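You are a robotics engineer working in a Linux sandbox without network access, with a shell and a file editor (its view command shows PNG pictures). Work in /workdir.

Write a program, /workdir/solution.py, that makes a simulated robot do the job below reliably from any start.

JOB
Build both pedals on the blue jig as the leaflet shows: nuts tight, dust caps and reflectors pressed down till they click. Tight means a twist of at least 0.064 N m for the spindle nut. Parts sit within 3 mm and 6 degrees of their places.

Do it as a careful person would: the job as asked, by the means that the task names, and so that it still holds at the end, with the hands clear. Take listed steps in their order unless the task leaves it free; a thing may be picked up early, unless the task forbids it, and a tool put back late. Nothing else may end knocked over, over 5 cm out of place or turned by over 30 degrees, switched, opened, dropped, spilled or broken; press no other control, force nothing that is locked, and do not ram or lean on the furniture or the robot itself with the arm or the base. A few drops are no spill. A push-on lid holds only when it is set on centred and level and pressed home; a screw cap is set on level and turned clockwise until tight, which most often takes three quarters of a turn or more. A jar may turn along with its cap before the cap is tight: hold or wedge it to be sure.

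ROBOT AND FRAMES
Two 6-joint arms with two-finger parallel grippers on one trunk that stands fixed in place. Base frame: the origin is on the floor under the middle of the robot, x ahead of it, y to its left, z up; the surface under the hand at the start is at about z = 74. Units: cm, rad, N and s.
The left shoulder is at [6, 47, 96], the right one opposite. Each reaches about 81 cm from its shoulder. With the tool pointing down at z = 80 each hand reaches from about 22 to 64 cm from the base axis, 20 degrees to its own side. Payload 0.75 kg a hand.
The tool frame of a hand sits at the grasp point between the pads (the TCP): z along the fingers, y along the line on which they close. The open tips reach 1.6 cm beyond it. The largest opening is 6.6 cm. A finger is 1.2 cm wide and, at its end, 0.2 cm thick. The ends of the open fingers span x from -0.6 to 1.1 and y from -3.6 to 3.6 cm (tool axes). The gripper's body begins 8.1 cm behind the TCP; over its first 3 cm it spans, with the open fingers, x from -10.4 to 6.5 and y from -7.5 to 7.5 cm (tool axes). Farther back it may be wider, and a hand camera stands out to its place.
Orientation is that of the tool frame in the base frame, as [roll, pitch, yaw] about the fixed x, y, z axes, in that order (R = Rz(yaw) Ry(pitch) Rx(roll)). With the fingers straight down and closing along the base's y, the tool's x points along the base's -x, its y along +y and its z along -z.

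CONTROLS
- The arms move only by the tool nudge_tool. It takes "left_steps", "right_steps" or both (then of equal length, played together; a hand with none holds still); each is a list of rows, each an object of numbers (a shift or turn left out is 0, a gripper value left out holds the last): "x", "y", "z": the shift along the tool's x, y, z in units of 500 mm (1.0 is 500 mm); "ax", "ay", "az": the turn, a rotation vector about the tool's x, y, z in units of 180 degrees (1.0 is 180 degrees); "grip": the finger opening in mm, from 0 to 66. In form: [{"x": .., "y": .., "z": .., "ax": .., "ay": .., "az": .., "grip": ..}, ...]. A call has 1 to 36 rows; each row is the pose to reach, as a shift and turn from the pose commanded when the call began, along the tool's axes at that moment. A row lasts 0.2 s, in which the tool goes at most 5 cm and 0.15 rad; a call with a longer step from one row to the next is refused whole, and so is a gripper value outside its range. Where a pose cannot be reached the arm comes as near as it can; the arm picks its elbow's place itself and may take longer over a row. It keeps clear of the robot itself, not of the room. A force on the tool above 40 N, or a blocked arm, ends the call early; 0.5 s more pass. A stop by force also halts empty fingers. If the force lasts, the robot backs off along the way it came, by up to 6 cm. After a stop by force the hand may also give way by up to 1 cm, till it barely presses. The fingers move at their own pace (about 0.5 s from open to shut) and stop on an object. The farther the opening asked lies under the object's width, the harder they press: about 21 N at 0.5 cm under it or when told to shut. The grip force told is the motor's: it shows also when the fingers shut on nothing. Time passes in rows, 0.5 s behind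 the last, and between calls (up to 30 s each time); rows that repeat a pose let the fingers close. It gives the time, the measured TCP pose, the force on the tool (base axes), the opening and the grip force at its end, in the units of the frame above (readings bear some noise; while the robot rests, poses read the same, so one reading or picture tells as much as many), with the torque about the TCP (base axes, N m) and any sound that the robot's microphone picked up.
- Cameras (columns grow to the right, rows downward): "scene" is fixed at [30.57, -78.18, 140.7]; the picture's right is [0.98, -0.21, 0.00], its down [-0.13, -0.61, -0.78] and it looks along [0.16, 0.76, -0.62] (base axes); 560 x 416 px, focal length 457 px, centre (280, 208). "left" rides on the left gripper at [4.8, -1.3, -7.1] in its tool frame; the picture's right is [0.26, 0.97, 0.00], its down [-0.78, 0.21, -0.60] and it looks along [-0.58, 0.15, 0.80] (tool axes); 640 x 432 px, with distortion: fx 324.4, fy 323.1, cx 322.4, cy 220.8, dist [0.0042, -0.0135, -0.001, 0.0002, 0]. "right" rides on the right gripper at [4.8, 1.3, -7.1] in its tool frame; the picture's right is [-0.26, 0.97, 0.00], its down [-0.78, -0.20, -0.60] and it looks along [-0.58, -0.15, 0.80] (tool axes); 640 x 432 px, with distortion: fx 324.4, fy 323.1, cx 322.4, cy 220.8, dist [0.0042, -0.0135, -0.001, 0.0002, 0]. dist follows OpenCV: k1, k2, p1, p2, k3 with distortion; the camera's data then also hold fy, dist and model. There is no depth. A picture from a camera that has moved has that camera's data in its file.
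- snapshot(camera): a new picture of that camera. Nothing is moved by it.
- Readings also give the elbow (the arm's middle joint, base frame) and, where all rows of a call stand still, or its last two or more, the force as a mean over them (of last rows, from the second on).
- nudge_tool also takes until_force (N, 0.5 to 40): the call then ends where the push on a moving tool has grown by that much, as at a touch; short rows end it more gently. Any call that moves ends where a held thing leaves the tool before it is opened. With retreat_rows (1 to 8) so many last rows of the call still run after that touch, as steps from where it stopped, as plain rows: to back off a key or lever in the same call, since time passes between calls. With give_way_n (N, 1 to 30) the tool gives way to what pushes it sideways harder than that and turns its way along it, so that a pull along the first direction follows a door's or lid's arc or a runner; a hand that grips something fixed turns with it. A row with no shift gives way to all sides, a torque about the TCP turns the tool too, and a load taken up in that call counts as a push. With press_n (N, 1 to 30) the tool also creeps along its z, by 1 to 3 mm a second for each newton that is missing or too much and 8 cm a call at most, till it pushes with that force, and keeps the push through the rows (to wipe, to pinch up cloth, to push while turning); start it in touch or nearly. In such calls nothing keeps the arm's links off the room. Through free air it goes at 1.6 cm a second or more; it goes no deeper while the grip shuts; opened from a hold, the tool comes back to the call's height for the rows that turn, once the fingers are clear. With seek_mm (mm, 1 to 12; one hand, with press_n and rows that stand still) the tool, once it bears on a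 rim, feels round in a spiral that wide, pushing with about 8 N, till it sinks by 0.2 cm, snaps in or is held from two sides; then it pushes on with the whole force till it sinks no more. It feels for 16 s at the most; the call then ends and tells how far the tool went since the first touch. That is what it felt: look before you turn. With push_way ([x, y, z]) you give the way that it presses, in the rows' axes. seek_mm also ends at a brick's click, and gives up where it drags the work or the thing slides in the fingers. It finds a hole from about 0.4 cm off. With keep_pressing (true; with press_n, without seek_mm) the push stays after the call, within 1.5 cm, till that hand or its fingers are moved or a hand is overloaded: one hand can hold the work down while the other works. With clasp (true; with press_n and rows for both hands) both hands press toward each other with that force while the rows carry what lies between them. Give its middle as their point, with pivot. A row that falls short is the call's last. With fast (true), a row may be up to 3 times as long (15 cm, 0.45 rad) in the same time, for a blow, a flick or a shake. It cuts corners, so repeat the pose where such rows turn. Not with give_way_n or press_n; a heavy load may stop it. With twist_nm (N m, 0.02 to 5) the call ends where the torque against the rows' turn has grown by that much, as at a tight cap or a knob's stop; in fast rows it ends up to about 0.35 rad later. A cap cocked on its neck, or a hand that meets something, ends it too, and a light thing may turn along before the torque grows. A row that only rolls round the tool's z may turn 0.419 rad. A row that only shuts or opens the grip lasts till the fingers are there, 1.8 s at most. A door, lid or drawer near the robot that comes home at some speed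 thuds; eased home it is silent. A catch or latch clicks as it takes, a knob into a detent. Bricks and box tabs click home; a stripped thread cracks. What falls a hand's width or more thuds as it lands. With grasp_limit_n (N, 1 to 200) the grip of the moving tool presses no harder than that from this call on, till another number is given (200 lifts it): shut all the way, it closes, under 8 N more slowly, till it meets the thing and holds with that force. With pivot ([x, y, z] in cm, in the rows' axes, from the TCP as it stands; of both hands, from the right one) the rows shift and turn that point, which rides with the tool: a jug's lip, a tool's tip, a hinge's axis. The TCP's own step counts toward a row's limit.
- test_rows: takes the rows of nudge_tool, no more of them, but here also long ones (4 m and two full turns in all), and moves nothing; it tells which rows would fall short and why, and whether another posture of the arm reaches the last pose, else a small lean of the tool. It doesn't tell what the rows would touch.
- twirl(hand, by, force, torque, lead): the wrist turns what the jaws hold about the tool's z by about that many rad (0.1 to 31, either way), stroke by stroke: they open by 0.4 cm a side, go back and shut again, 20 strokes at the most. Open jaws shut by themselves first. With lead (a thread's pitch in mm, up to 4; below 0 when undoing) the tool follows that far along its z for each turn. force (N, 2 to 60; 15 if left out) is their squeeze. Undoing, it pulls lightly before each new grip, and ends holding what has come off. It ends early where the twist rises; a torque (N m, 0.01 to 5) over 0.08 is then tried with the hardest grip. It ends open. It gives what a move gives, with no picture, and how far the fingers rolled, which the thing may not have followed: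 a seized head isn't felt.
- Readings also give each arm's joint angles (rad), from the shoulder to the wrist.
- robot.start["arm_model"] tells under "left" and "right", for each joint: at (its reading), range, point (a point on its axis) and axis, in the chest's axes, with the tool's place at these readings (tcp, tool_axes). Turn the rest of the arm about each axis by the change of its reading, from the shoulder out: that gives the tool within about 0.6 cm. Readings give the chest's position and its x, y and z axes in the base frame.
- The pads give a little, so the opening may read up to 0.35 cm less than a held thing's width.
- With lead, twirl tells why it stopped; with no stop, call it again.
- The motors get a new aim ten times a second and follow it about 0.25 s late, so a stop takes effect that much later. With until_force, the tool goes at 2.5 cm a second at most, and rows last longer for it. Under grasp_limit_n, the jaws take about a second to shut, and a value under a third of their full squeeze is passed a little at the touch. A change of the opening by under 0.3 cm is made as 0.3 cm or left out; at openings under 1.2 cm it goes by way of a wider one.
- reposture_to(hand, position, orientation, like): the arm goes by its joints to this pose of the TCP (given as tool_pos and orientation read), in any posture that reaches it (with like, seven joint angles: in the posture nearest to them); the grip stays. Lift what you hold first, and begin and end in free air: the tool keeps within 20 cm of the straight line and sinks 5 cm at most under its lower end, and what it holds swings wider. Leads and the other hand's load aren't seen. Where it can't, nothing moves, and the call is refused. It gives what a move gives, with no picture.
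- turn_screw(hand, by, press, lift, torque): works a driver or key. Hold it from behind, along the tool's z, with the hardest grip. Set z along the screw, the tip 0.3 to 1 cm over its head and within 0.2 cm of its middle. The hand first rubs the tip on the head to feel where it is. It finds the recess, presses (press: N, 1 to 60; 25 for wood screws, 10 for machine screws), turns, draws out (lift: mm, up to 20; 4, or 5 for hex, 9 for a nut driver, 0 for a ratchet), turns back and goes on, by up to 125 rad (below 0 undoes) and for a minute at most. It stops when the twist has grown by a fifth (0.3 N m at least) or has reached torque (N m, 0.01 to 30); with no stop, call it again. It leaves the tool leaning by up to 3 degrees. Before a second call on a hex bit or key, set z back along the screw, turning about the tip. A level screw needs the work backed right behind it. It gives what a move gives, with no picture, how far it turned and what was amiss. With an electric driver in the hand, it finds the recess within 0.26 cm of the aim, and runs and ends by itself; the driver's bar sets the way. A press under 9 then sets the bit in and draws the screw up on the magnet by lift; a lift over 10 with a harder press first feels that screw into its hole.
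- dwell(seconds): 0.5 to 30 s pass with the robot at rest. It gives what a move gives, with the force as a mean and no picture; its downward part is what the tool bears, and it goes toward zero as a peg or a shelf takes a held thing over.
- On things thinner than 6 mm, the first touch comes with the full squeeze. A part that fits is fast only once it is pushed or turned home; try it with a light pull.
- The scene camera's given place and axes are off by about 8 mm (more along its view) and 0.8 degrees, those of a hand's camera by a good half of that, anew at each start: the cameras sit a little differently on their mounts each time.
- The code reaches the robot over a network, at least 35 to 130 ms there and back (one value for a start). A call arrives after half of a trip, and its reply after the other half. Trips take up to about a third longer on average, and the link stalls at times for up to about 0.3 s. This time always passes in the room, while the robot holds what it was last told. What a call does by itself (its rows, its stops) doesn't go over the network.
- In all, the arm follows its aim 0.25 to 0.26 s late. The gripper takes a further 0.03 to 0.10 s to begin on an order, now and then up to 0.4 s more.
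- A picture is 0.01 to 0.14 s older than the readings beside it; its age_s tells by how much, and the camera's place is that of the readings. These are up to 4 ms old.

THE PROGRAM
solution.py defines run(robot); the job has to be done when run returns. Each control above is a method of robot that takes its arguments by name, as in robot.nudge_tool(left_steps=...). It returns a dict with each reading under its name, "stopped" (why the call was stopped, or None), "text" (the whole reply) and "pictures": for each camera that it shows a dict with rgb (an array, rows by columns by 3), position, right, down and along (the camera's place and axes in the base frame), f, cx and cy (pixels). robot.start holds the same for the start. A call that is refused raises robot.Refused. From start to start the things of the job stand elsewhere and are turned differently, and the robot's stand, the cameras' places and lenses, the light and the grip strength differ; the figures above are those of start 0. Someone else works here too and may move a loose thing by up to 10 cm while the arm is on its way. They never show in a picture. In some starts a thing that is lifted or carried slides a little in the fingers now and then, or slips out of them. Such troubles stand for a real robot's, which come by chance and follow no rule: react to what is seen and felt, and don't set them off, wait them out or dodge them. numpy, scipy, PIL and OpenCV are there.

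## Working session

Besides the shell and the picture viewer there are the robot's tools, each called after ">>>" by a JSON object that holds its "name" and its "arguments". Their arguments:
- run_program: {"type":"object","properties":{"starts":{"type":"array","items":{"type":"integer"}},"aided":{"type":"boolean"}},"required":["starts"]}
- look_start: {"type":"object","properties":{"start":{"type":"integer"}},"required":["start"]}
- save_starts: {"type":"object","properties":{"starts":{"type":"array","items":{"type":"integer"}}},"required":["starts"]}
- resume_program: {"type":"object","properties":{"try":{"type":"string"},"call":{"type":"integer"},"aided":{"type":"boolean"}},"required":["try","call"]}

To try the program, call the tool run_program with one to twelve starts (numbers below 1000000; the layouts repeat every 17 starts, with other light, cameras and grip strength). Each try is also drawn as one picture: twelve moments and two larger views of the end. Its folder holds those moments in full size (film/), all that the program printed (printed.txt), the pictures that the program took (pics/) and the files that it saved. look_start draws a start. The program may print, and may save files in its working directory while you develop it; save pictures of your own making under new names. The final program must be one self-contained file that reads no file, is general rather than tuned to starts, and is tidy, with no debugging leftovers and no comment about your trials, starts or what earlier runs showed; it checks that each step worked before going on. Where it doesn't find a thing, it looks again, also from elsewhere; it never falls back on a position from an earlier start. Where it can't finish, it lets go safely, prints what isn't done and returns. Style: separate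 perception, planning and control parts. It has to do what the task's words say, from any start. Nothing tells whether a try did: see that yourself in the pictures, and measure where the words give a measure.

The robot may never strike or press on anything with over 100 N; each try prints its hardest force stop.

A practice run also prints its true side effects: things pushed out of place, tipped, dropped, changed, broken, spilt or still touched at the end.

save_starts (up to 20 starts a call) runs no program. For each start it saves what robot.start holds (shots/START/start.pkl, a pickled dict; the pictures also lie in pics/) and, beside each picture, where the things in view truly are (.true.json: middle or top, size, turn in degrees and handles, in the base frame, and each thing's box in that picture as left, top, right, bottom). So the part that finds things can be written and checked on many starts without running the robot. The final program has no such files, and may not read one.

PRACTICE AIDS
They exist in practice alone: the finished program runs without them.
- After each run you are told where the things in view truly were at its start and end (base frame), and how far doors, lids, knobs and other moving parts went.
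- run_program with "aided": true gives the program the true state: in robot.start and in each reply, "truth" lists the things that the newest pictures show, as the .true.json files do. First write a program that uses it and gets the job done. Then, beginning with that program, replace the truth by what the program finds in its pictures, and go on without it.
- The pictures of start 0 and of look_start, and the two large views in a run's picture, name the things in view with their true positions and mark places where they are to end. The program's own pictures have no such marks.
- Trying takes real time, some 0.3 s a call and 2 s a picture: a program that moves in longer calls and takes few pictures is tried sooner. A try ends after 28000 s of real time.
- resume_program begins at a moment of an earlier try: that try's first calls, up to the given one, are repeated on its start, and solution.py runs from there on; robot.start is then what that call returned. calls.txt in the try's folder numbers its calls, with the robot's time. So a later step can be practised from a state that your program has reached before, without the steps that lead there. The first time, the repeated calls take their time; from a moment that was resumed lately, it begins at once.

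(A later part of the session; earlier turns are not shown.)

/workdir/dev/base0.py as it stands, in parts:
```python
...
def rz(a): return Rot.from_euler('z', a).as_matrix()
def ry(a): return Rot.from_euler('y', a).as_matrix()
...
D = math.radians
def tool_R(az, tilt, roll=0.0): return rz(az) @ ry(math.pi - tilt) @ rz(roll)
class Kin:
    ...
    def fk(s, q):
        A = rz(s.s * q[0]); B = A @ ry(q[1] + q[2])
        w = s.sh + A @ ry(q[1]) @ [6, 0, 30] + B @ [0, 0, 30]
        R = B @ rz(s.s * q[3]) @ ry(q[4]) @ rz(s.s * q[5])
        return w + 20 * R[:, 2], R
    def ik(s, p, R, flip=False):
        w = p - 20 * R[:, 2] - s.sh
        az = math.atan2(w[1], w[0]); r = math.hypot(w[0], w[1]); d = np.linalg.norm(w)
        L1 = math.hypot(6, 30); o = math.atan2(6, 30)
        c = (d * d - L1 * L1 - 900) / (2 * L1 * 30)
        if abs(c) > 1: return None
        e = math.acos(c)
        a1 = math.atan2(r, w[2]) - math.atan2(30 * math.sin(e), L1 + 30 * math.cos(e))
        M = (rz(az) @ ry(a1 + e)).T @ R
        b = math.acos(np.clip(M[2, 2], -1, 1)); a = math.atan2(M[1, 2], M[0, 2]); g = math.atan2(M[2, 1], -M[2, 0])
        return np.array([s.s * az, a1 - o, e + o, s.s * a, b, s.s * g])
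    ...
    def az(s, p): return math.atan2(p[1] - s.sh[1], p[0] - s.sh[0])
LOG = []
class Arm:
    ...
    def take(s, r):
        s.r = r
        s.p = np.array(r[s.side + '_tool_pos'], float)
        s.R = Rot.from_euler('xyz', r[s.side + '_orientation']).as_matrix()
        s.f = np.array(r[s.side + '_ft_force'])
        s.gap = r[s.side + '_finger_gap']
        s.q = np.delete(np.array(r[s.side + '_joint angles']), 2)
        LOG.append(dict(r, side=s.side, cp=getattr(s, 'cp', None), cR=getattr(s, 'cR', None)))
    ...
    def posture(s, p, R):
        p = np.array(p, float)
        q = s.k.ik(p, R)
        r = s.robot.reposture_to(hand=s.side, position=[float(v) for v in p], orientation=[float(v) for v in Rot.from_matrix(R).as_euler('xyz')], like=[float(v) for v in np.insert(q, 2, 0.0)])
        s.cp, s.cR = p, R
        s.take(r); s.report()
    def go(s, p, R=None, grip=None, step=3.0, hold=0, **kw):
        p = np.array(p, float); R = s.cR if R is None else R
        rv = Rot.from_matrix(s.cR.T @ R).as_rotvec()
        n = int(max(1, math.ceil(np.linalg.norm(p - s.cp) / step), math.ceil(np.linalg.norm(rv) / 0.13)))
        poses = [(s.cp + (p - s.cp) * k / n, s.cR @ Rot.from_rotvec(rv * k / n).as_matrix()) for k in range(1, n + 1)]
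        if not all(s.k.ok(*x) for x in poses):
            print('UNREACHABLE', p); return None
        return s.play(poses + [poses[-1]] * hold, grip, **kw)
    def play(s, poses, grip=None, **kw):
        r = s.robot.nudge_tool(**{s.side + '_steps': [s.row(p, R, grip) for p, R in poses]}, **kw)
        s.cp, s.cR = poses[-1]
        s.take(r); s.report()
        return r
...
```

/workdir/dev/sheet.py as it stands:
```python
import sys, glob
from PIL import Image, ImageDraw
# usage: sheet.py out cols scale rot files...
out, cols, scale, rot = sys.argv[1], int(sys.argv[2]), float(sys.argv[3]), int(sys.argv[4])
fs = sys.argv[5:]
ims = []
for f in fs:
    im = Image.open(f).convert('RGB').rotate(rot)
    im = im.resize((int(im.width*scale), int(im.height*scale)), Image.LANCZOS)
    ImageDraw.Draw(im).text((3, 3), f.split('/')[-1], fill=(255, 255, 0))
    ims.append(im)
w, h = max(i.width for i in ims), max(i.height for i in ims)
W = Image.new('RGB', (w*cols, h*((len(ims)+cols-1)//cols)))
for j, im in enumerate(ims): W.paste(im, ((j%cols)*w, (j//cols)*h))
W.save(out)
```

View /workdir/tmp/a.png

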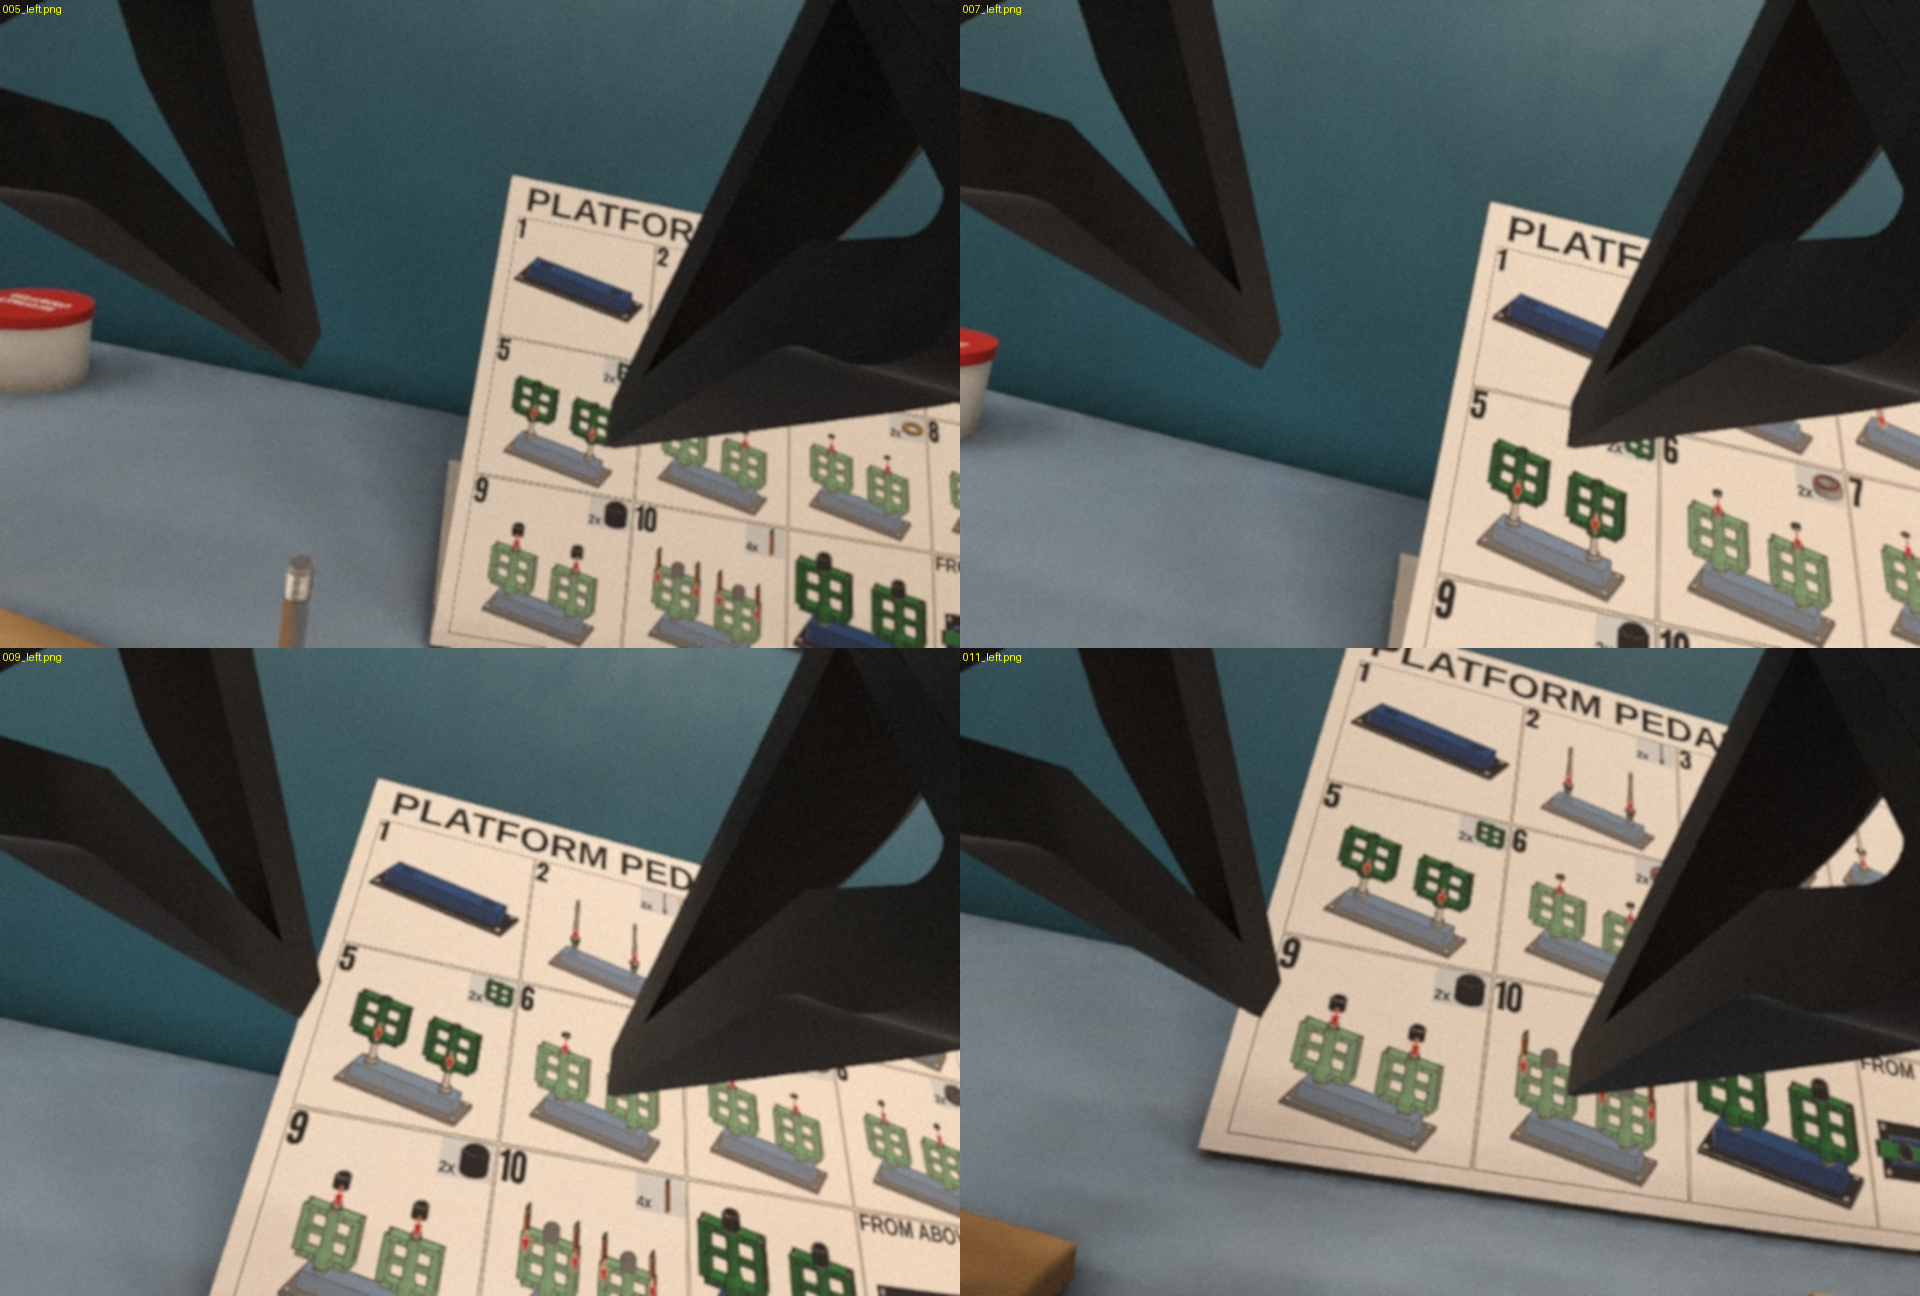

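View /workdir/tmp/b.png

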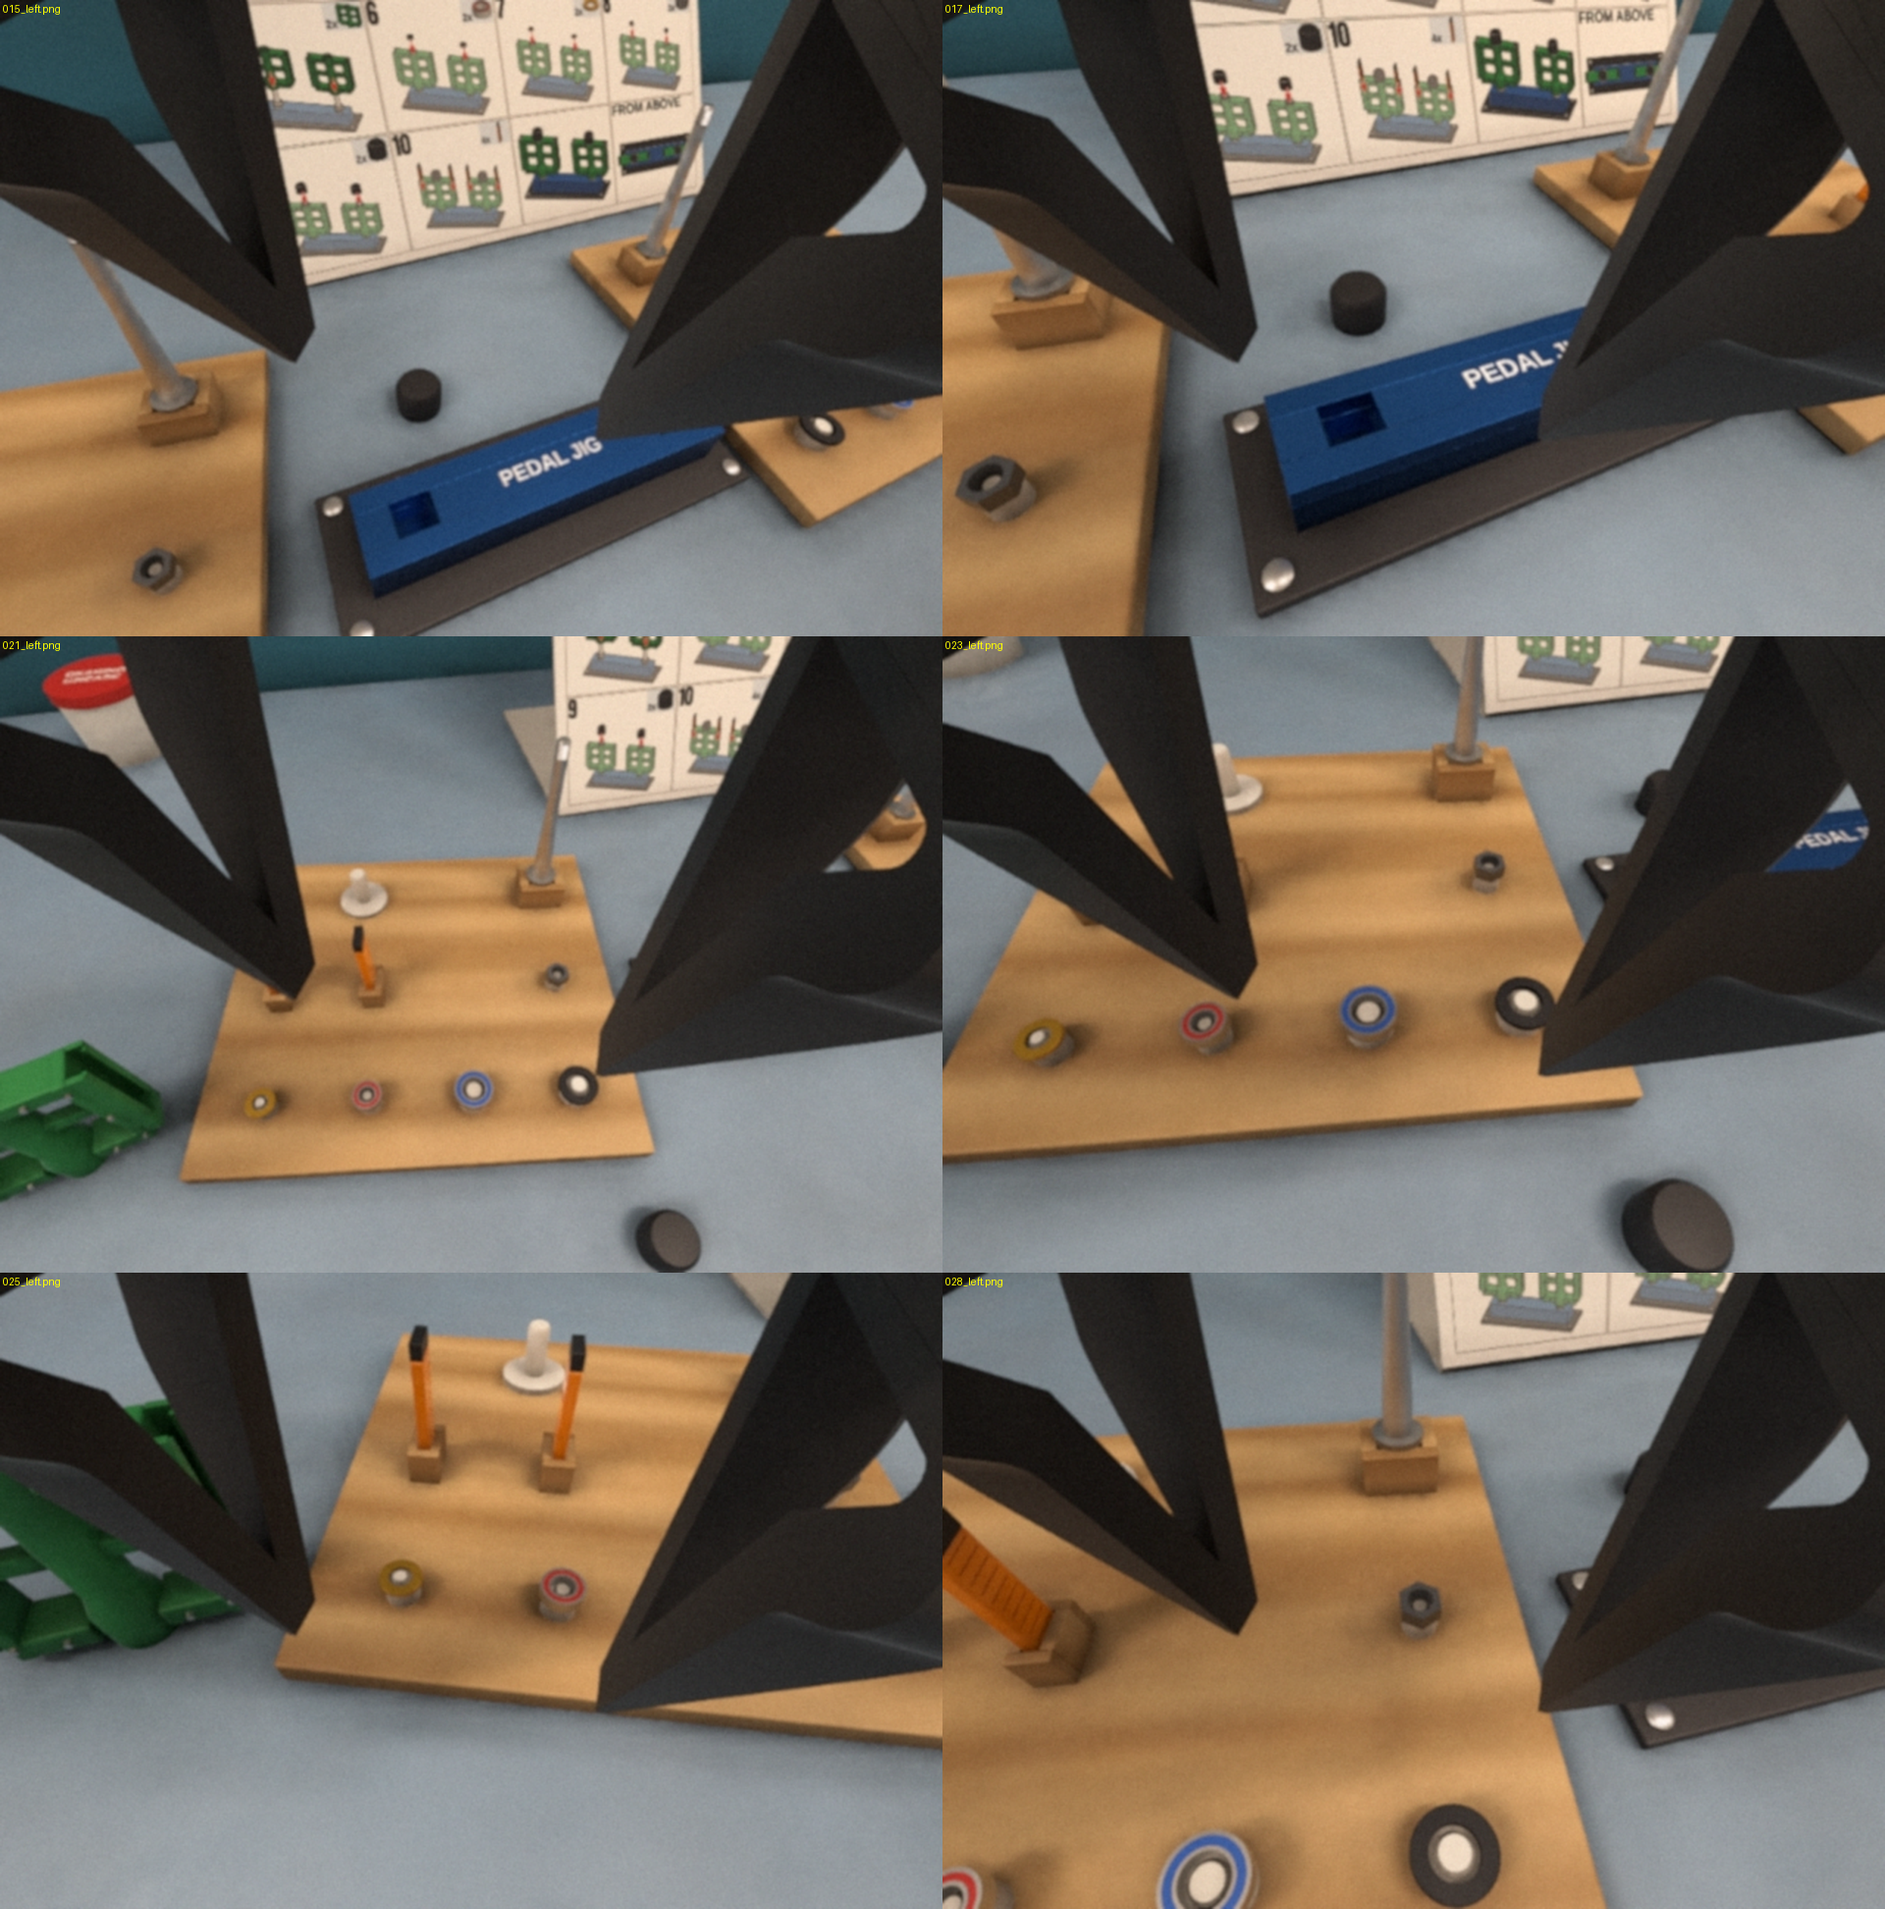

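```bash
cd /workdir; P=(runs/004_start7/pics/*_left.png); python3 dev/sheet.py tmp/a.png 3 1.0 180 ${P[@]:11:8} ${P[23]}
```

```text
(no output)
```

View /workdir/tmp/a.png

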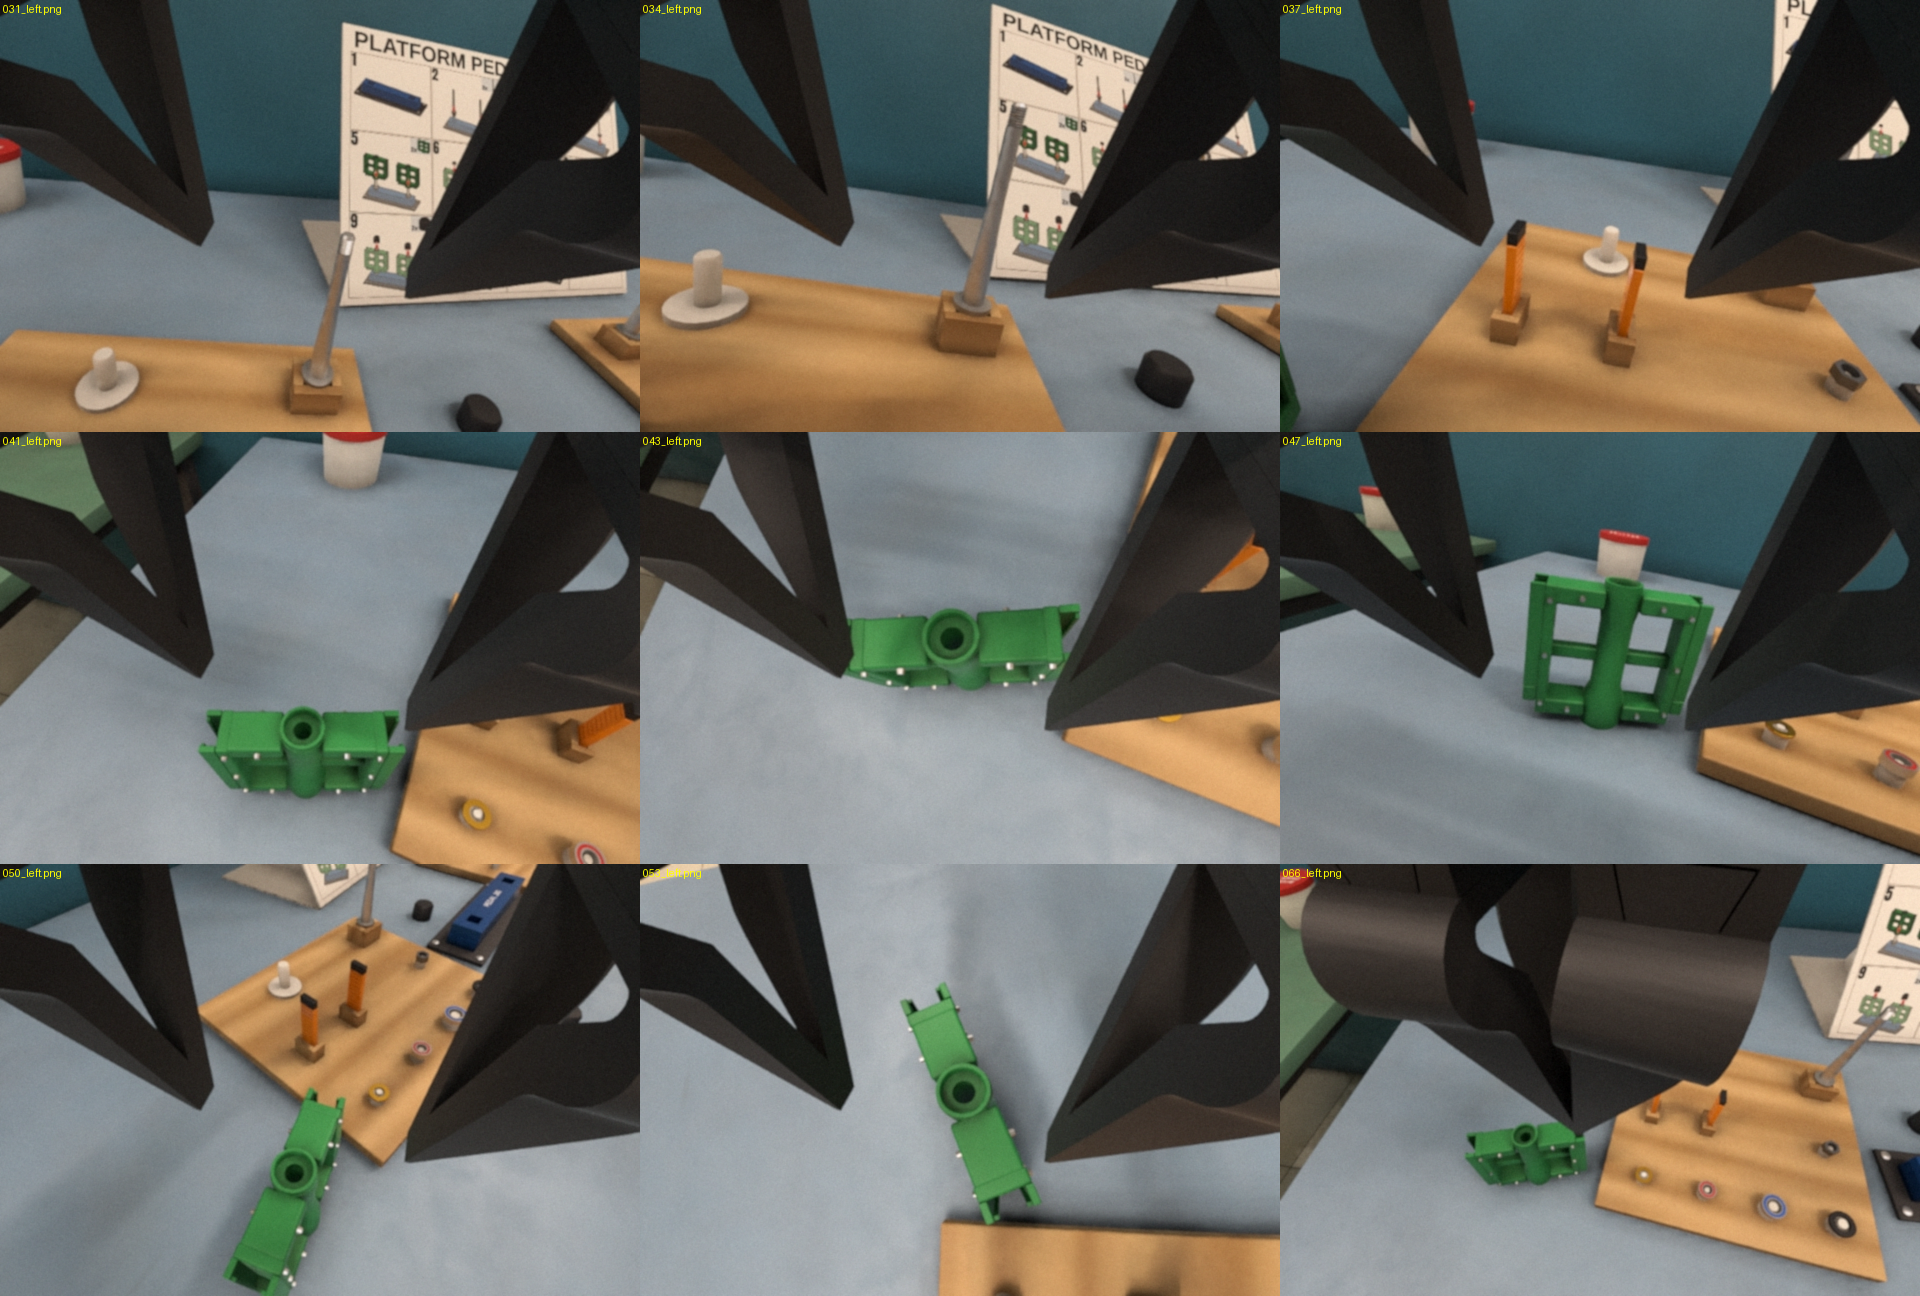

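```bash
cd /workdir; cat > dev/an1.py <<'EOF'
import sys; sys.path.insert(0,'dev')
from base0 import *
np.set_printoptions(suppress=True, precision=1, linewidth=200)
L=pickle.load(open(sys.argv[1]+'/log.pkl','rb'))
def jac(k,q):
    p,R=k.fk(q); J=np.zeros((6,6))
    for i in range(6):
        d=np.zeros(6); d[i]=1e-5; p2,R2=k.fk(q+d)
        J[:3,i]=(p2-p)/1e-5/100; J[3:,i]=Rot.from_matrix(R2@R.T).as_rotvec()/1e-5
    return J
prev=None
for r in L:
    if r.get('cp') is None: continue
    s=r['side']; k=Kin(s)
    p=np.array(r[s+'_tool_pos']); R=Rot.from_euler('xyz',r[s+'_orientation']).as_matrix()
    q=np.delete(np.array(r[s+'_joint angles']),2); qi=k.ik(p,R)
    qc=k.ik(r['cp'],r['cR'])
    W=np.r_[r[s+'_ft_force'],r[s+'_torque']]
    tau=jac(k,q).T@W
    print('q',np.degrees(q).round(0),'e(mrad)',(qc-qi)*1000,'tau(cNm)',(tau*100).round(0),'ik-q',((qi-q)*1000).round(0), 'dir', None if prev is None else np.sign((qc-prev).round(3)).astype(int))
    prev=qc
EOF
python3 dev/an1.py runs/004_start7
```

```text
q [ 36. -11. 107.   0.  85.   1.] e(mrad) [ -3.7 -18.7   0.4  -0.   -0.7  -7.1] tau(cNm) [   4.   -7. -112.    3.  -62.   -0.] ik-q [-0. -0. -1.  0.  1.  2.] dir None
q [37.  2. 93.  0. 87.  3.] e(mrad) [ -1.4 -24.4  -0.1   0.1  -1.6  -6.8] tau(cNm) [  -3.   -3. -144.   -2.  -92.   -0.] ik-q [ 1. -2.  3. -0. -2.  2.] dir [ 1  1 -1  0  1  1]
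q [ 36.  38.  59. -21.  50.  33.] e(mrad) [ -4.4   0.5 -37.   -2.5   3.7  -5.1] tau(cNm) [-58.   8. 156.   3. 133.   0.] ik-q [-0. -3.  5. -1. -2.  2.] dir [-1  1 -1 -1 -1  1]
q [ 33.  48.  50. -29.  41.  40.] e(mrad) [  4.1   2.3 -43.9  -7.4  10.8   5.2] tau(cNm) [-103.   11.  132.    6.  122.    7.] ik-q [-0. -4.  5. -2. -4.  2.] dir [-1  1 -1 -1 -1  1]
q [ 39.  58.  37. -28.  44.  38.] e(mrad) [ -0.6   3.6 -37.3   3.5   5.5  -8.4] tau(cNm) [-75.  70. 165.   4. 144.   0.] ik-q [ 1. -3.  4. -0. -0.  2.] dir [ 1  1 -1  1  1 -1]
q [ 39.  66.  31. -25.  45.  36.] e(mrad) [ -4.7  -8.2 -22.2   5.2   3.8  -6.4] tau(cNm) [-40.  75. 145.   2. 130.  -3.] ik-q [ 1. -6. 13. -5. -7.  6.] dir [-1  1 -1  1  1 -1]
q [ 42.  46.  55. -27.  42.  39.] e(mrad) [ -1.7 -42.2  -6.6   9.1   7.7 -14.9] tau(cNm) [  53.   50. -134.   -2. -135.    1.] ik-q [ 2. -4.  5. -3. -1.  6.] dir [ 1 -1  1 -1 -1  1]
q [41. 51. 38. -0. 82.  0.] e(mrad) [ -4.5 -11.  -12.6   4.3   6.   -4.7] tau(cNm) [-12.  74. 145. -10. 126.   3.] ik-q [-1. -3.  5.  1. -3. -0.] dir [-1  1 -1  1  1 -1]
q [41. 53. 48. -0. 69.  0.] e(mrad) [ -3.8 -15.2  15.    2.3 -13.3  -4.2] tau(cNm) [  34. -130.  -97.    9.  -33.   -1.] ik-q [ 0. -1.  1. -0. -1.  1.] dir [ 0  1  1  0 -1  0]
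q [40. 53. 35. -0. 86.  0.] e(mrad) [  0.2 -32.3 -33.9   1.5  10.6   0.4] tau(cNm) [  1. 115.  50.  -6. -14.   1.] ik-q [ 0. -2.  3.  0. -1. -0.] dir [ 0 -1 -1  0  1  0]
q [28. 21. 82.  0. 78. -0.] e(mrad) [  1.8 -26.   -3.7   0.7  -1.3   1.8] tau(cNm) [  11.  -39. -184.    5. -120.   -2.] ik-q [-0. -3.  1. -1. -1.  0.] dir [-1 -1  1  0 -1  0]
q [29. 30. 90. -0. 61. -0.] e(mrad) [  9.3   2.9   5.9  -0.7 -15.8   3.4] tau(cNm) [-16. -75. -64. -13.  -8.  -3.] ik-q [-0. -3.  3.  3. -2. -1.] dir [ 1  1  1  0 -1  0]
q [ 18.  26. 101.   0.  56.  -0.] e(mrad) [  2.7 -37.9   8.9  -0.4  -7.1   2.3] tau(cNm) [ -11.   -2. -161.   -2. -101.   -0.] ik-q [-0. -2.  2.  0. -2. -0.] dir [-1 -1  1  0 -1  0]
q [30. 48. 61.  0. 72. -0.] e(mrad) [  8.4  -4.6 -23.8  -0.4  11.5   3.8] tau(cNm) [-21.  63. 179.  -3. 125.   1.] ik-q [-0. -3.  2.  0.  0. -1.] dir [ 1  1 -1  0  1  0]
q [32. 26. 76.  0. 80.  0.] e(mrad) [ -0.7 -38.1   6.2   0.5   3.9  -4.8] tau(cNm) [  24.  -32. -192.   13. -146.    1.] ik-q [ 0. -1. -0. -0.  1.  3.] dir [ 1 -1  1  0  1  0]
q [27. 30. 80.  0. 41. -0.] e(mrad) [-0.8 -7.9  1.2  1.6 -6.9 -0.2] tau(cNm) [ 20. -61. -69.   5. -24.   1.] ik-q [ 0. -2.  2. -2. -1.  2.] dir [-1  1  1  0 -1  0]
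q [27. 34. 94. -0. 13.  0.] e(mrad) [  0.5 -10.1   6.   -1.   -8.    0.5] tau(cNm) [ -4. -71. -70.   3. -28.   3.] ik-q [-1. -2.  2.  8. -2. -7.] dir [ 0  1  1  0 -1  0]
q [30. 24. 82. -0. 56.  0.] e(mrad) [ -1.2 -29.7 -24.8   5.4  11.5  -5.9] tau(cNm) [-27. 119.  75. -12.   7.  -0.] ik-q [ 1. -2.  3. -0. -2.  3.] dir [ 1 -1 -1  0  1  0]
q [ 17.  22. 109.   0.  19.   0.] e(mrad) [ -4.  -13.    7.2  -2.   -2.8   0.3] tau(cNm) [ -38. -134. -134.   -3.  -45.    0.] ik-q [ 0. -2.  2.  0. -1. -0.] dir [-1 -1  1  0 -1  0]
q [18. 22. 81. -0. 78.  0.] e(mrad) [ -1.5   1.4 -34.2   1.6  15.9  -1.3] tau(cNm) [-24.  39. 141. -10.  85.   0.] ik-q [-1. -1.  2.  0. -1. -1.] dir [ 1  1 -1  0  1  0]
q [ 1. 22. 92. -0. 67.  0.] e(mrad) [-3.  -9.5  3.5  1.7 -4.  -4.8] tau(cNm) [   1. -115.  -96.   -3.   -9.   -2.] ik-q [-0. -3.  2.  0. -1.  2.] dir [-1 -1  1  0 -1  0]
q [ 1. 42. 70.  0. 94.  0.] e(mrad) [ -2.6  -4.9 -20.4  -0.4  10.6  -4.2] tau(cNm) [  2.  36. 158.   1. 105.   0.] ik-q [-1. -3.  2.  0. -0.  1.] dir [ 0  1 -1  0  1  0]
q [  1.  16. 102.   0.  64.   0.] e(mrad) [  0.2 -31.8   9.4  -0.7 -12.6  -1.8] tau(cNm) [  18.   37. -115.    2.  -93.   -3.] ik-q [-1. -1.  2.  1. -1. -0.] dir [ 1 -1  1  0 -1  0]
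q [  2.   7. 140.  -3.   4.   2.] e(mrad) [ -1.6 -18.2   2.1  53.5  -4.7 -50.6] tau(cNm) [-23.  -1. -74.  -4. -28.  -3.] ik-q [-1. -2.  2. -9. -1.  9.] dir [ 1 -1  1  0 -1  0]
q [  2.   3. 107.  -0.  71.   1.] e(mrad) [ -7.5  -3.1 -16.6   3.6   7.7 -13.9] tau(cNm) [ 11.  20. 121.   1.  68.   0.] ik-q [ 0. -2.  2. -1. -1. -0.] dir [ 0 -1 -1  0  1  0]
q [  1.  22.  91.  -0.  68. -70.] e(mrad) [ -2.7  -4.5 -10.3   1.4  -7.6  -4.9] tau(cNm) [-10.  69. 181. -10. 107.  -2.] ik-q [-1. -2. -0.  1.  1.  1.] dir [-1  1 -1  0 -1 -1]
q [-8. 34. 83. 22. 78. 53.] e(mrad) [ -3.8 -26.3   2.9   5.   -1.5   7.5] tau(cNm) [ -41.  -22. -125.    1.  -81.   -1.] ik-q [ 0. -2.  1. -2.  0. -1.] dir [-1  1 -1  1  1  1]
q [10. 10. 91.  0. 81. -0.] e(mrad) [  6.5 -28.9   2.   -3.6  -1.1   1.1] tau(cNm) [ -18.   -9. -132.   -6.  -82.    2.] ik-q [ 0. -3.  1.  1. -0.  1.] dir [ 1 -1  1 -1  1 -1]
q [10. 10. 92.  0. 81. -0.] e(mrad) [  6.2 -28.8   1.5  -1.6  -0.7   0.5] tau(cNm) [-10.  38. -96.   1. -82.  -1.] ik-q [ 0. -1. -0. -0.  0.  2.] dir [0 0 0 0 0 0]
q [10. 10. 92.  0. 81. -0.] e(mrad) [  6.  -28.4   1.6  -1.5  -3.2   3.2] tau(cNm) [ 10.  18. -42.   4. -49.   1.] ik-q [ 1. -1. -0. -0. -0. -0.] dir [0 0 0 0 0 0]
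q [10. 10. 92.  0. 81. -0.] e(mrad) [  6.1 -26.5   0.   -1.5  -4.5   3.4] tau(cNm) [  6.  44.  -6.   9. -37.   1.] ik-q [ 0. -3.  1. -0. -1. -0.] dir [0 0 0 0 0 0]
q [10.  9. 92. -0. 81.  0.] e(mrad) [  4.1 -26.4   0.1   3.7  -4.7   0.5] tau(cNm) [ -5.  48. -59.  -0. -63.   2.] ik-q [ 1. -1.  1. -1. -1. -0.] dir [0 0 0 0 0 0]
q [10.  9. 92.  0. 81.  0.] e(mrad) [  4.8 -26.6   0.8  -0.6  -4.2   0.9] tau(cNm) [ 13.  12. -71.   3. -45.  -2.] ik-q [-0. -1.  1.  1.  1. -1.] dir [0 0 0 0 0 0]
```

```bash
cd /workdir; cat > dev/an2.py <<'EOF'
import sys; sys.path.insert(0,'dev')
from base0 import *
np.set_printoptions(suppress=True, precision=3, linewidth=200)
for i in range(0,17,3):
    s=pickle.load(open(f'shots/{i}/start.pkl','rb'))
    for side in ('left','right'):
        m=s['arm_model'][side]; k=Kin(side); q=np.delete(m['at'],2); P=np.array(m['point'])+[0,0,96]
        A=rz(k.s*q[0]); U=A@ry(q[1]); B=A@ry(q[1]+q[2]); R=B@rz(k.s*q[3])@ry(q[4])@rz(k.s*q[5])
        tcp=np.array(m['tcp'])+[0,0,96]
        Rm=Rot.from_euler('xyz',s[side+'_orientation']).as_matrix()
        c=s['pictures'][side]; C=np.array([c['right'],c['down'],c['along']]).T
        print(i,side,U.T@(P[3]-P[1]),B.T@(P[5]-P[3]),R.T@(tcp-P[5]),'tcp-read',tcp-s[side+'_tool_pos'],'cam',Rm.T@(c['position']-s[side+'_tool_pos']),Rot.from_matrix(Rm.T@C).as_rotvec(),c['f'],c['fy'],c['cx'],c['cy'])
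print(c['dist'])
EOF
python3 dev/an2.py
```

```text
0 left [ 5.95  -0.003 30.001] [-0.004 -0.001 30.005] [-0.01   0.006 19.982] tcp-read [-0.02  0.02  0.  ] cam [ 4.916 -1.247 -7.062] [-0.544 -0.419  1.263] 324.4 323.1 322.4 220.8
0 right [ 5.953 -0.    29.997] [-0.006  0.    30.001] [-0.013 -0.002 19.973] tcp-read [0.01 0.01 0.  ] cam [ 4.755  1.309 -7.   ] [-0.448 -0.583  1.758] 324.4 323.1 322.4 220.8
3 left [ 5.949 -0.001 29.999] [ 0.001  0.004 30.009] [-0.006  0.003 19.972] tcp-read [0.   0.01 0.  ] cam [ 4.852 -1.229 -7.063] [-0.542 -0.421  1.265] 324.4 323.1 322.4 220.8
3 right [ 5.955 -0.    30.003] [ 0.005  0.001 30.007] [-0.004 -0.004 19.973] tcp-read [ 0.01  0.02 -0.01] cam [ 4.758  1.329 -7.015] [-0.447 -0.583  1.759] 324.4 323.1 322.4 220.8
6 left [ 5.955 -0.004 29.996] [-0.005  0.004 29.998] [-0.004 -0.002 19.972] tcp-read [-0.01  0.01  0.  ] cam [ 4.868 -1.303 -7.056] [-0.546 -0.417  1.264] 324.4 323.1 322.4 220.8
6 right [ 5.951  0.004 29.999] [ 0.001 -0.001 30.007] [-0.004 -0.007 19.973] tcp-read [ 0.    0.01 -0.01] cam [ 4.788  1.305 -6.997] [-0.451 -0.581  1.76 ] 324.4 323.1 322.4 220.8
9 left [ 5.957  0.003 29.996] [-0.004 -0.    30.   ] [-0.004  0.001 19.972] tcp-read [0.02 0.02 0.02] cam [ 4.846 -1.188 -7.042] [-0.545 -0.419  1.263] 324.4 323.1 322.4 220.8
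9 right [ 5.955  0.    29.997] [ 0.003 -0.003 30.003] [-0.005  0.003 19.973] tcp-read [ 0.01  0.   -0.01] cam [ 4.727  1.242 -6.987] [-0.449 -0.582  1.76 ] 324.4 323.1 322.4 220.8
12 left [ 5.962 -0.002 29.999] [ 0.002  0.007 29.996] [-0.005  0.002 19.973] tcp-read [ 0.    0.   -0.01] cam [ 4.9   -1.299 -7.059] [-0.545 -0.42   1.264] 324.4 323.1 322.4 220.8
12 right [ 5.955 -0.002 29.997] [ 0.001  0.003 30.005] [-0.01   0.001 19.972] tcp-read [ 0.    0.01 -0.01] cam [ 4.808  1.336 -6.983] [-0.45  -0.583  1.759] 324.4 323.1 322.4 220.8
15 left [ 5.955  0.002 29.999] [-0.002 -0.003 29.997] [-0.009  0.002 19.972] tcp-read [0.   0.01 0.01] cam [ 4.685 -1.167 -6.974] [-0.544 -0.418  1.263] 324.4 323.1 322.4 220.8
15 right [ 5.959  0.005 30.002] [ 0.002  0.003 29.998] [-0.009 -0.004 19.972] tcp-read [0.   0.02 0.01] cam [ 4.78   1.252 -7.002] [-0.449 -0.583  1.757] 324.4 323.1 322.4 220.8
[ 0.004 -0.013 -0.001  0.     0.   ]
```

```bash
cd /workdir; sed -i 's/\[6, 0, 30\]/[5.955, 0, 30]/; s/math.hypot(6, 30); o = math.atan2(6, 30)/math.hypot(5.955, 30); o = math.atan2(5.955, 30)/; s/20 \* R\[:, 2\]/19.973 * R[:, 2]/g' dev/base0.py; cat > dev/x3.py <<'EOF'

def run(robot):
    np.set_printoptions(suppress=True, precision=1, linewidth=200)
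    Arm.report = lambda s: None
    L, R = Arm(robot, 'left'), Arm(robot, 'right')
    R.posture([30, -30, 104], tool_R(0.6, 0))
    p0 = np.array([54, 7, 96.0]); R0 = tool_R(L.k.az(p0), D(35))
    L.posture([35, 25, 104], tool_R(-0.6, 0))
    L.go(p0, R0, hold=2)
    q0 = L.k.ik(p0, R0)
    t0 = time.time()
    def show(tag, qc):
        qi = L.k.ik(L.p, L.R)
        print(tag, 'c', (qc - q0) * 1000, 'q', (qi - q0) * 1000, 'e', (qc - qi) * 1000, 't', L.r['clock'])
    def joints(qs): L.play([L.k.fk(q) for q in qs])
    try:
        sc = np.array([1, 2.0, 2.0, 1, 1.5, 1]) * 0.002
        for k in list(range(0, 16)) + list(range(16, -16, -1)) + list(range(-16, 1)):
            qc = q0 + sc * k
            joints([qc]); show('ramp', qc)
        for k in range(3):
            L.take(robot.dwell(seconds=2)); show('dwell', qc)
        amp = np.array([8, 35, 35, 8, 18, 8]) * 1e-3
        for rep, n in ((1, 12), (2, 8), (3, 6)):
            for sg in (1, -1):
                joints([q0 + sg * amp * 2] * 2 + [q0] * 2); show('pre', q0)
                seq = []
                for k in range(n): seq += [q0 + amp * (1 - k / n * 0.7) * (-1) ** k] * rep
                joints(seq + [q0]); show('dither%d' % rep, q0)
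        print(time.time() - t0)
    finally:
        pickle.dump(LOG, open('log.pkl', 'wb'))
EOF
cat dev/base0.py dev/x3.py > solution.py
```

```text
(no output)
```

>>> {"name": "run_program", "arguments": {"starts": [7]}}

```text
start 7: the program crashed; ended at 67 s after 72 calls; force stops 0; side effects: none; picture: runs/005_start7/film.png
truly, at the start (base frame, cm): pedal spindle middle [63.8, 16.9, 81.7], turned -97.0 degrees; dust seal middle [48.7, 18.7, 76.4], turned -97.0 degrees; inner bearing middle [49.4, 24.5, 76.5], turned -97.0 degrees; pedal body middle [50.5, 46.3, 78.4], turned -74.0 degrees; outer bearing middle [50.1, 30.3, 76.5], turned -97.0 degrees; spindle washer middle [50.8, 36.0, 76.4], turned -97.0 degrees; pedal spindle middle [65.9, -14.3, 81.7], turned -91.0 degrees; dust seal middle [50.7, -14.1, 76.4], turned -91.0 degrees; inner bearing middle [50.6, -19.9, 76.5], turned -91.0 degrees; pedal body middle [55.3, -40.2, 78.4], turned 56.0 degrees; outer bearing middle [50.5, -25.7, 76.5], turned -91.0 degrees; spindle washer middle [50.5, -31.5, 76.4], turned -91.0 degrees; spindle nut middle [55.9, 17.9, 76.6], turned -97.0 degrees; dust cap middle [40.9, 16.4, 75.0], turned -35.0 degrees; pedal reflector middle [57.3, 29.6, 78.5], turned -97.0 degrees; pedal reflector middle [58.0, 35.4, 78.5], turned -97.0 degrees
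truly, at the end (base frame, cm): pedal spindle middle [63.8, 16.9, 81.7], turned -97.0 degrees; dust seal middle [48.7, 18.7, 76.4], turned -97.0 degrees; inner bearing middle [49.4, 24.5, 76.5], turned -97.0 degrees; pedal body middle [50.5, 46.3, 78.4], turned -74.0 degrees; outer bearing middle [50.1, 30.3, 76.5], turned -97.0 degrees; spindle washer middle [50.8, 36.0, 76.4], turned -97.0 degrees; pedal spindle middle [65.9, -14.3, 81.7], turned -91.0 degrees; dust seal middle [50.7, -14.1, 76.4], turned -91.0 degrees; inner bearing middle [50.6, -19.9, 76.5], turned -91.0 degrees; pedal body middle [55.3, -40.2, 78.4], turned 56.0 degrees; outer bearing middle [50.5, -25.7, 76.5], turned -91.0 degrees; spindle washer middle [50.5, -31.5, 76.4], turned -91.0 degrees; spindle nut middle [55.9, 17.9, 76.6], turned -97.0 degrees; dust cap middle [40.9, 16.4, 75.0], turned -35.0 degrees; pedal reflector middle [57.3, 29.6, 78.5], turned -97.0 degrees; pedal reflector middle [58.0, 35.4, 78.5], turned -97.0 degrees
q [-21.9 -24.7 -35.7 -26.1 -29.7 -17.4] e [  1.9 -15.3  -4.3   6.1  -0.3  -2.6] t 50.2
ramp c [-18. -36. -36. -18. -27. -18.] q [-20.1 -24.4 -35.1 -23.7 -19.7 -18.2] e [  2.1 -11.6  -0.9   5.7  -7.3   0.2] t 51.2
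ramp c [-16. -32. -32. -16. -24. -16.] q [-15.8 -23.5 -31.6 -21.3 -20.6 -11.4] e [-0.2 -8.5 -0.4  5.3 -3.4 -4.6] t 52.1
ramp c [-14. -28. -28. -14. -21. -14.] q [-15.9 -22.3 -23.8 -17.5 -22.4 -12.8] e [ 1.9 -5.7 -4.2  3.5  1.4 -1.2] t 52.9
ramp c [-12. -24. -24. -12. -18. -12.] q [-16.2 -20.1 -21.  -12.3 -15.3 -11.6] e [ 4.2 -3.9 -3.   0.3 -2.7 -0.4] t 53.7
ramp c [-10. -20. -20. -10. -15. -10.] q [-13.2 -14.7 -19.3 -12.5 -11.4 -11.7] e [ 3.2 -5.3 -0.7  2.5 -3.6  1.7] t 54.7
ramp c [ -8. -16. -16.  -8. -12.  -8.] q [ -9.3 -14.9 -10.7 -13.9  -9.7  -4.5] e [ 1.3 -1.1 -5.3  5.9 -2.3 -3.5] t 55.5
ramp c [ -6. -12. -12.  -6.  -9.  -6.] q [ -8.8 -10.3  -1.3  -4.5  -5.7  -7. ] e [  2.8  -1.7 -10.7  -1.5  -3.3   1. ] t 56.3
ramp c [-4. -8. -8. -4. -6. -4.] q [-8.6 -4.1 -2.5 -2.4 -3.6 -5.2] e [ 4.6 -3.9 -5.5 -1.6 -2.4  1.2] t 57.1
ramp c [-2. -4. -4. -2. -3. -2.] q [-4.1  5.8 -2.3 -3.7  0.4 -3.1] e [ 2.1 -9.8 -1.7  1.7 -3.4  1.1] t 57.9
ramp c [0. 0. 0. 0. 0. 0.] q [-4.2  6.4  2.2 -3.  -1.8 -2.8] e [ 4.2 -6.4 -2.2  3.   1.8  2.8] t 58.7
dwell c [0. 0. 0. 0. 0. 0.] q [-5.   6.4  5.2  0.4 -2.7 -5.9] e [ 5.  -6.4 -5.2 -0.4  2.7  5.9] t 61.3
dwell c [0. 0. 0. 0. 0. 0.] q [-3.   7.1  6.7 -2.8 -3.9 -0.4] e [ 3.  -7.1 -6.7  2.8  3.9  0.4] t 63.8
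dwell c [0. 0. 0. 0. 0. 0.] q [-3.2  8.7  5.5 -1.1 -2.3 -3.4] e [ 3.2 -8.7 -5.5  1.1  2.3  3.4] t 66.4
Traceback (most recent call last):
  File "solution.py", line 112, in run
    joints([q0 + sg * amp * 2] * 2 + [q0] * 2); show('pre', q0)
    ~~~~~~^^^^^^^^^^^^^^^^^^^^^^^^^^^^^^^^^^^^
  File "solution.py", line 101, in joints
    def joints(qs): L.play([L.k.fk(q) for q in qs])
                    ~~~~~~^^^^^^^^^^^^^^^^^^^^^^^^^
  File "solution.py", line 77, in play
    r = s.robot.nudge_tool(**{s.side + '_steps': [s.row(p, R, grip) for p, R in poses]}, **kw)
Refused: row 1 steps farther than a row can; nothing moved
```

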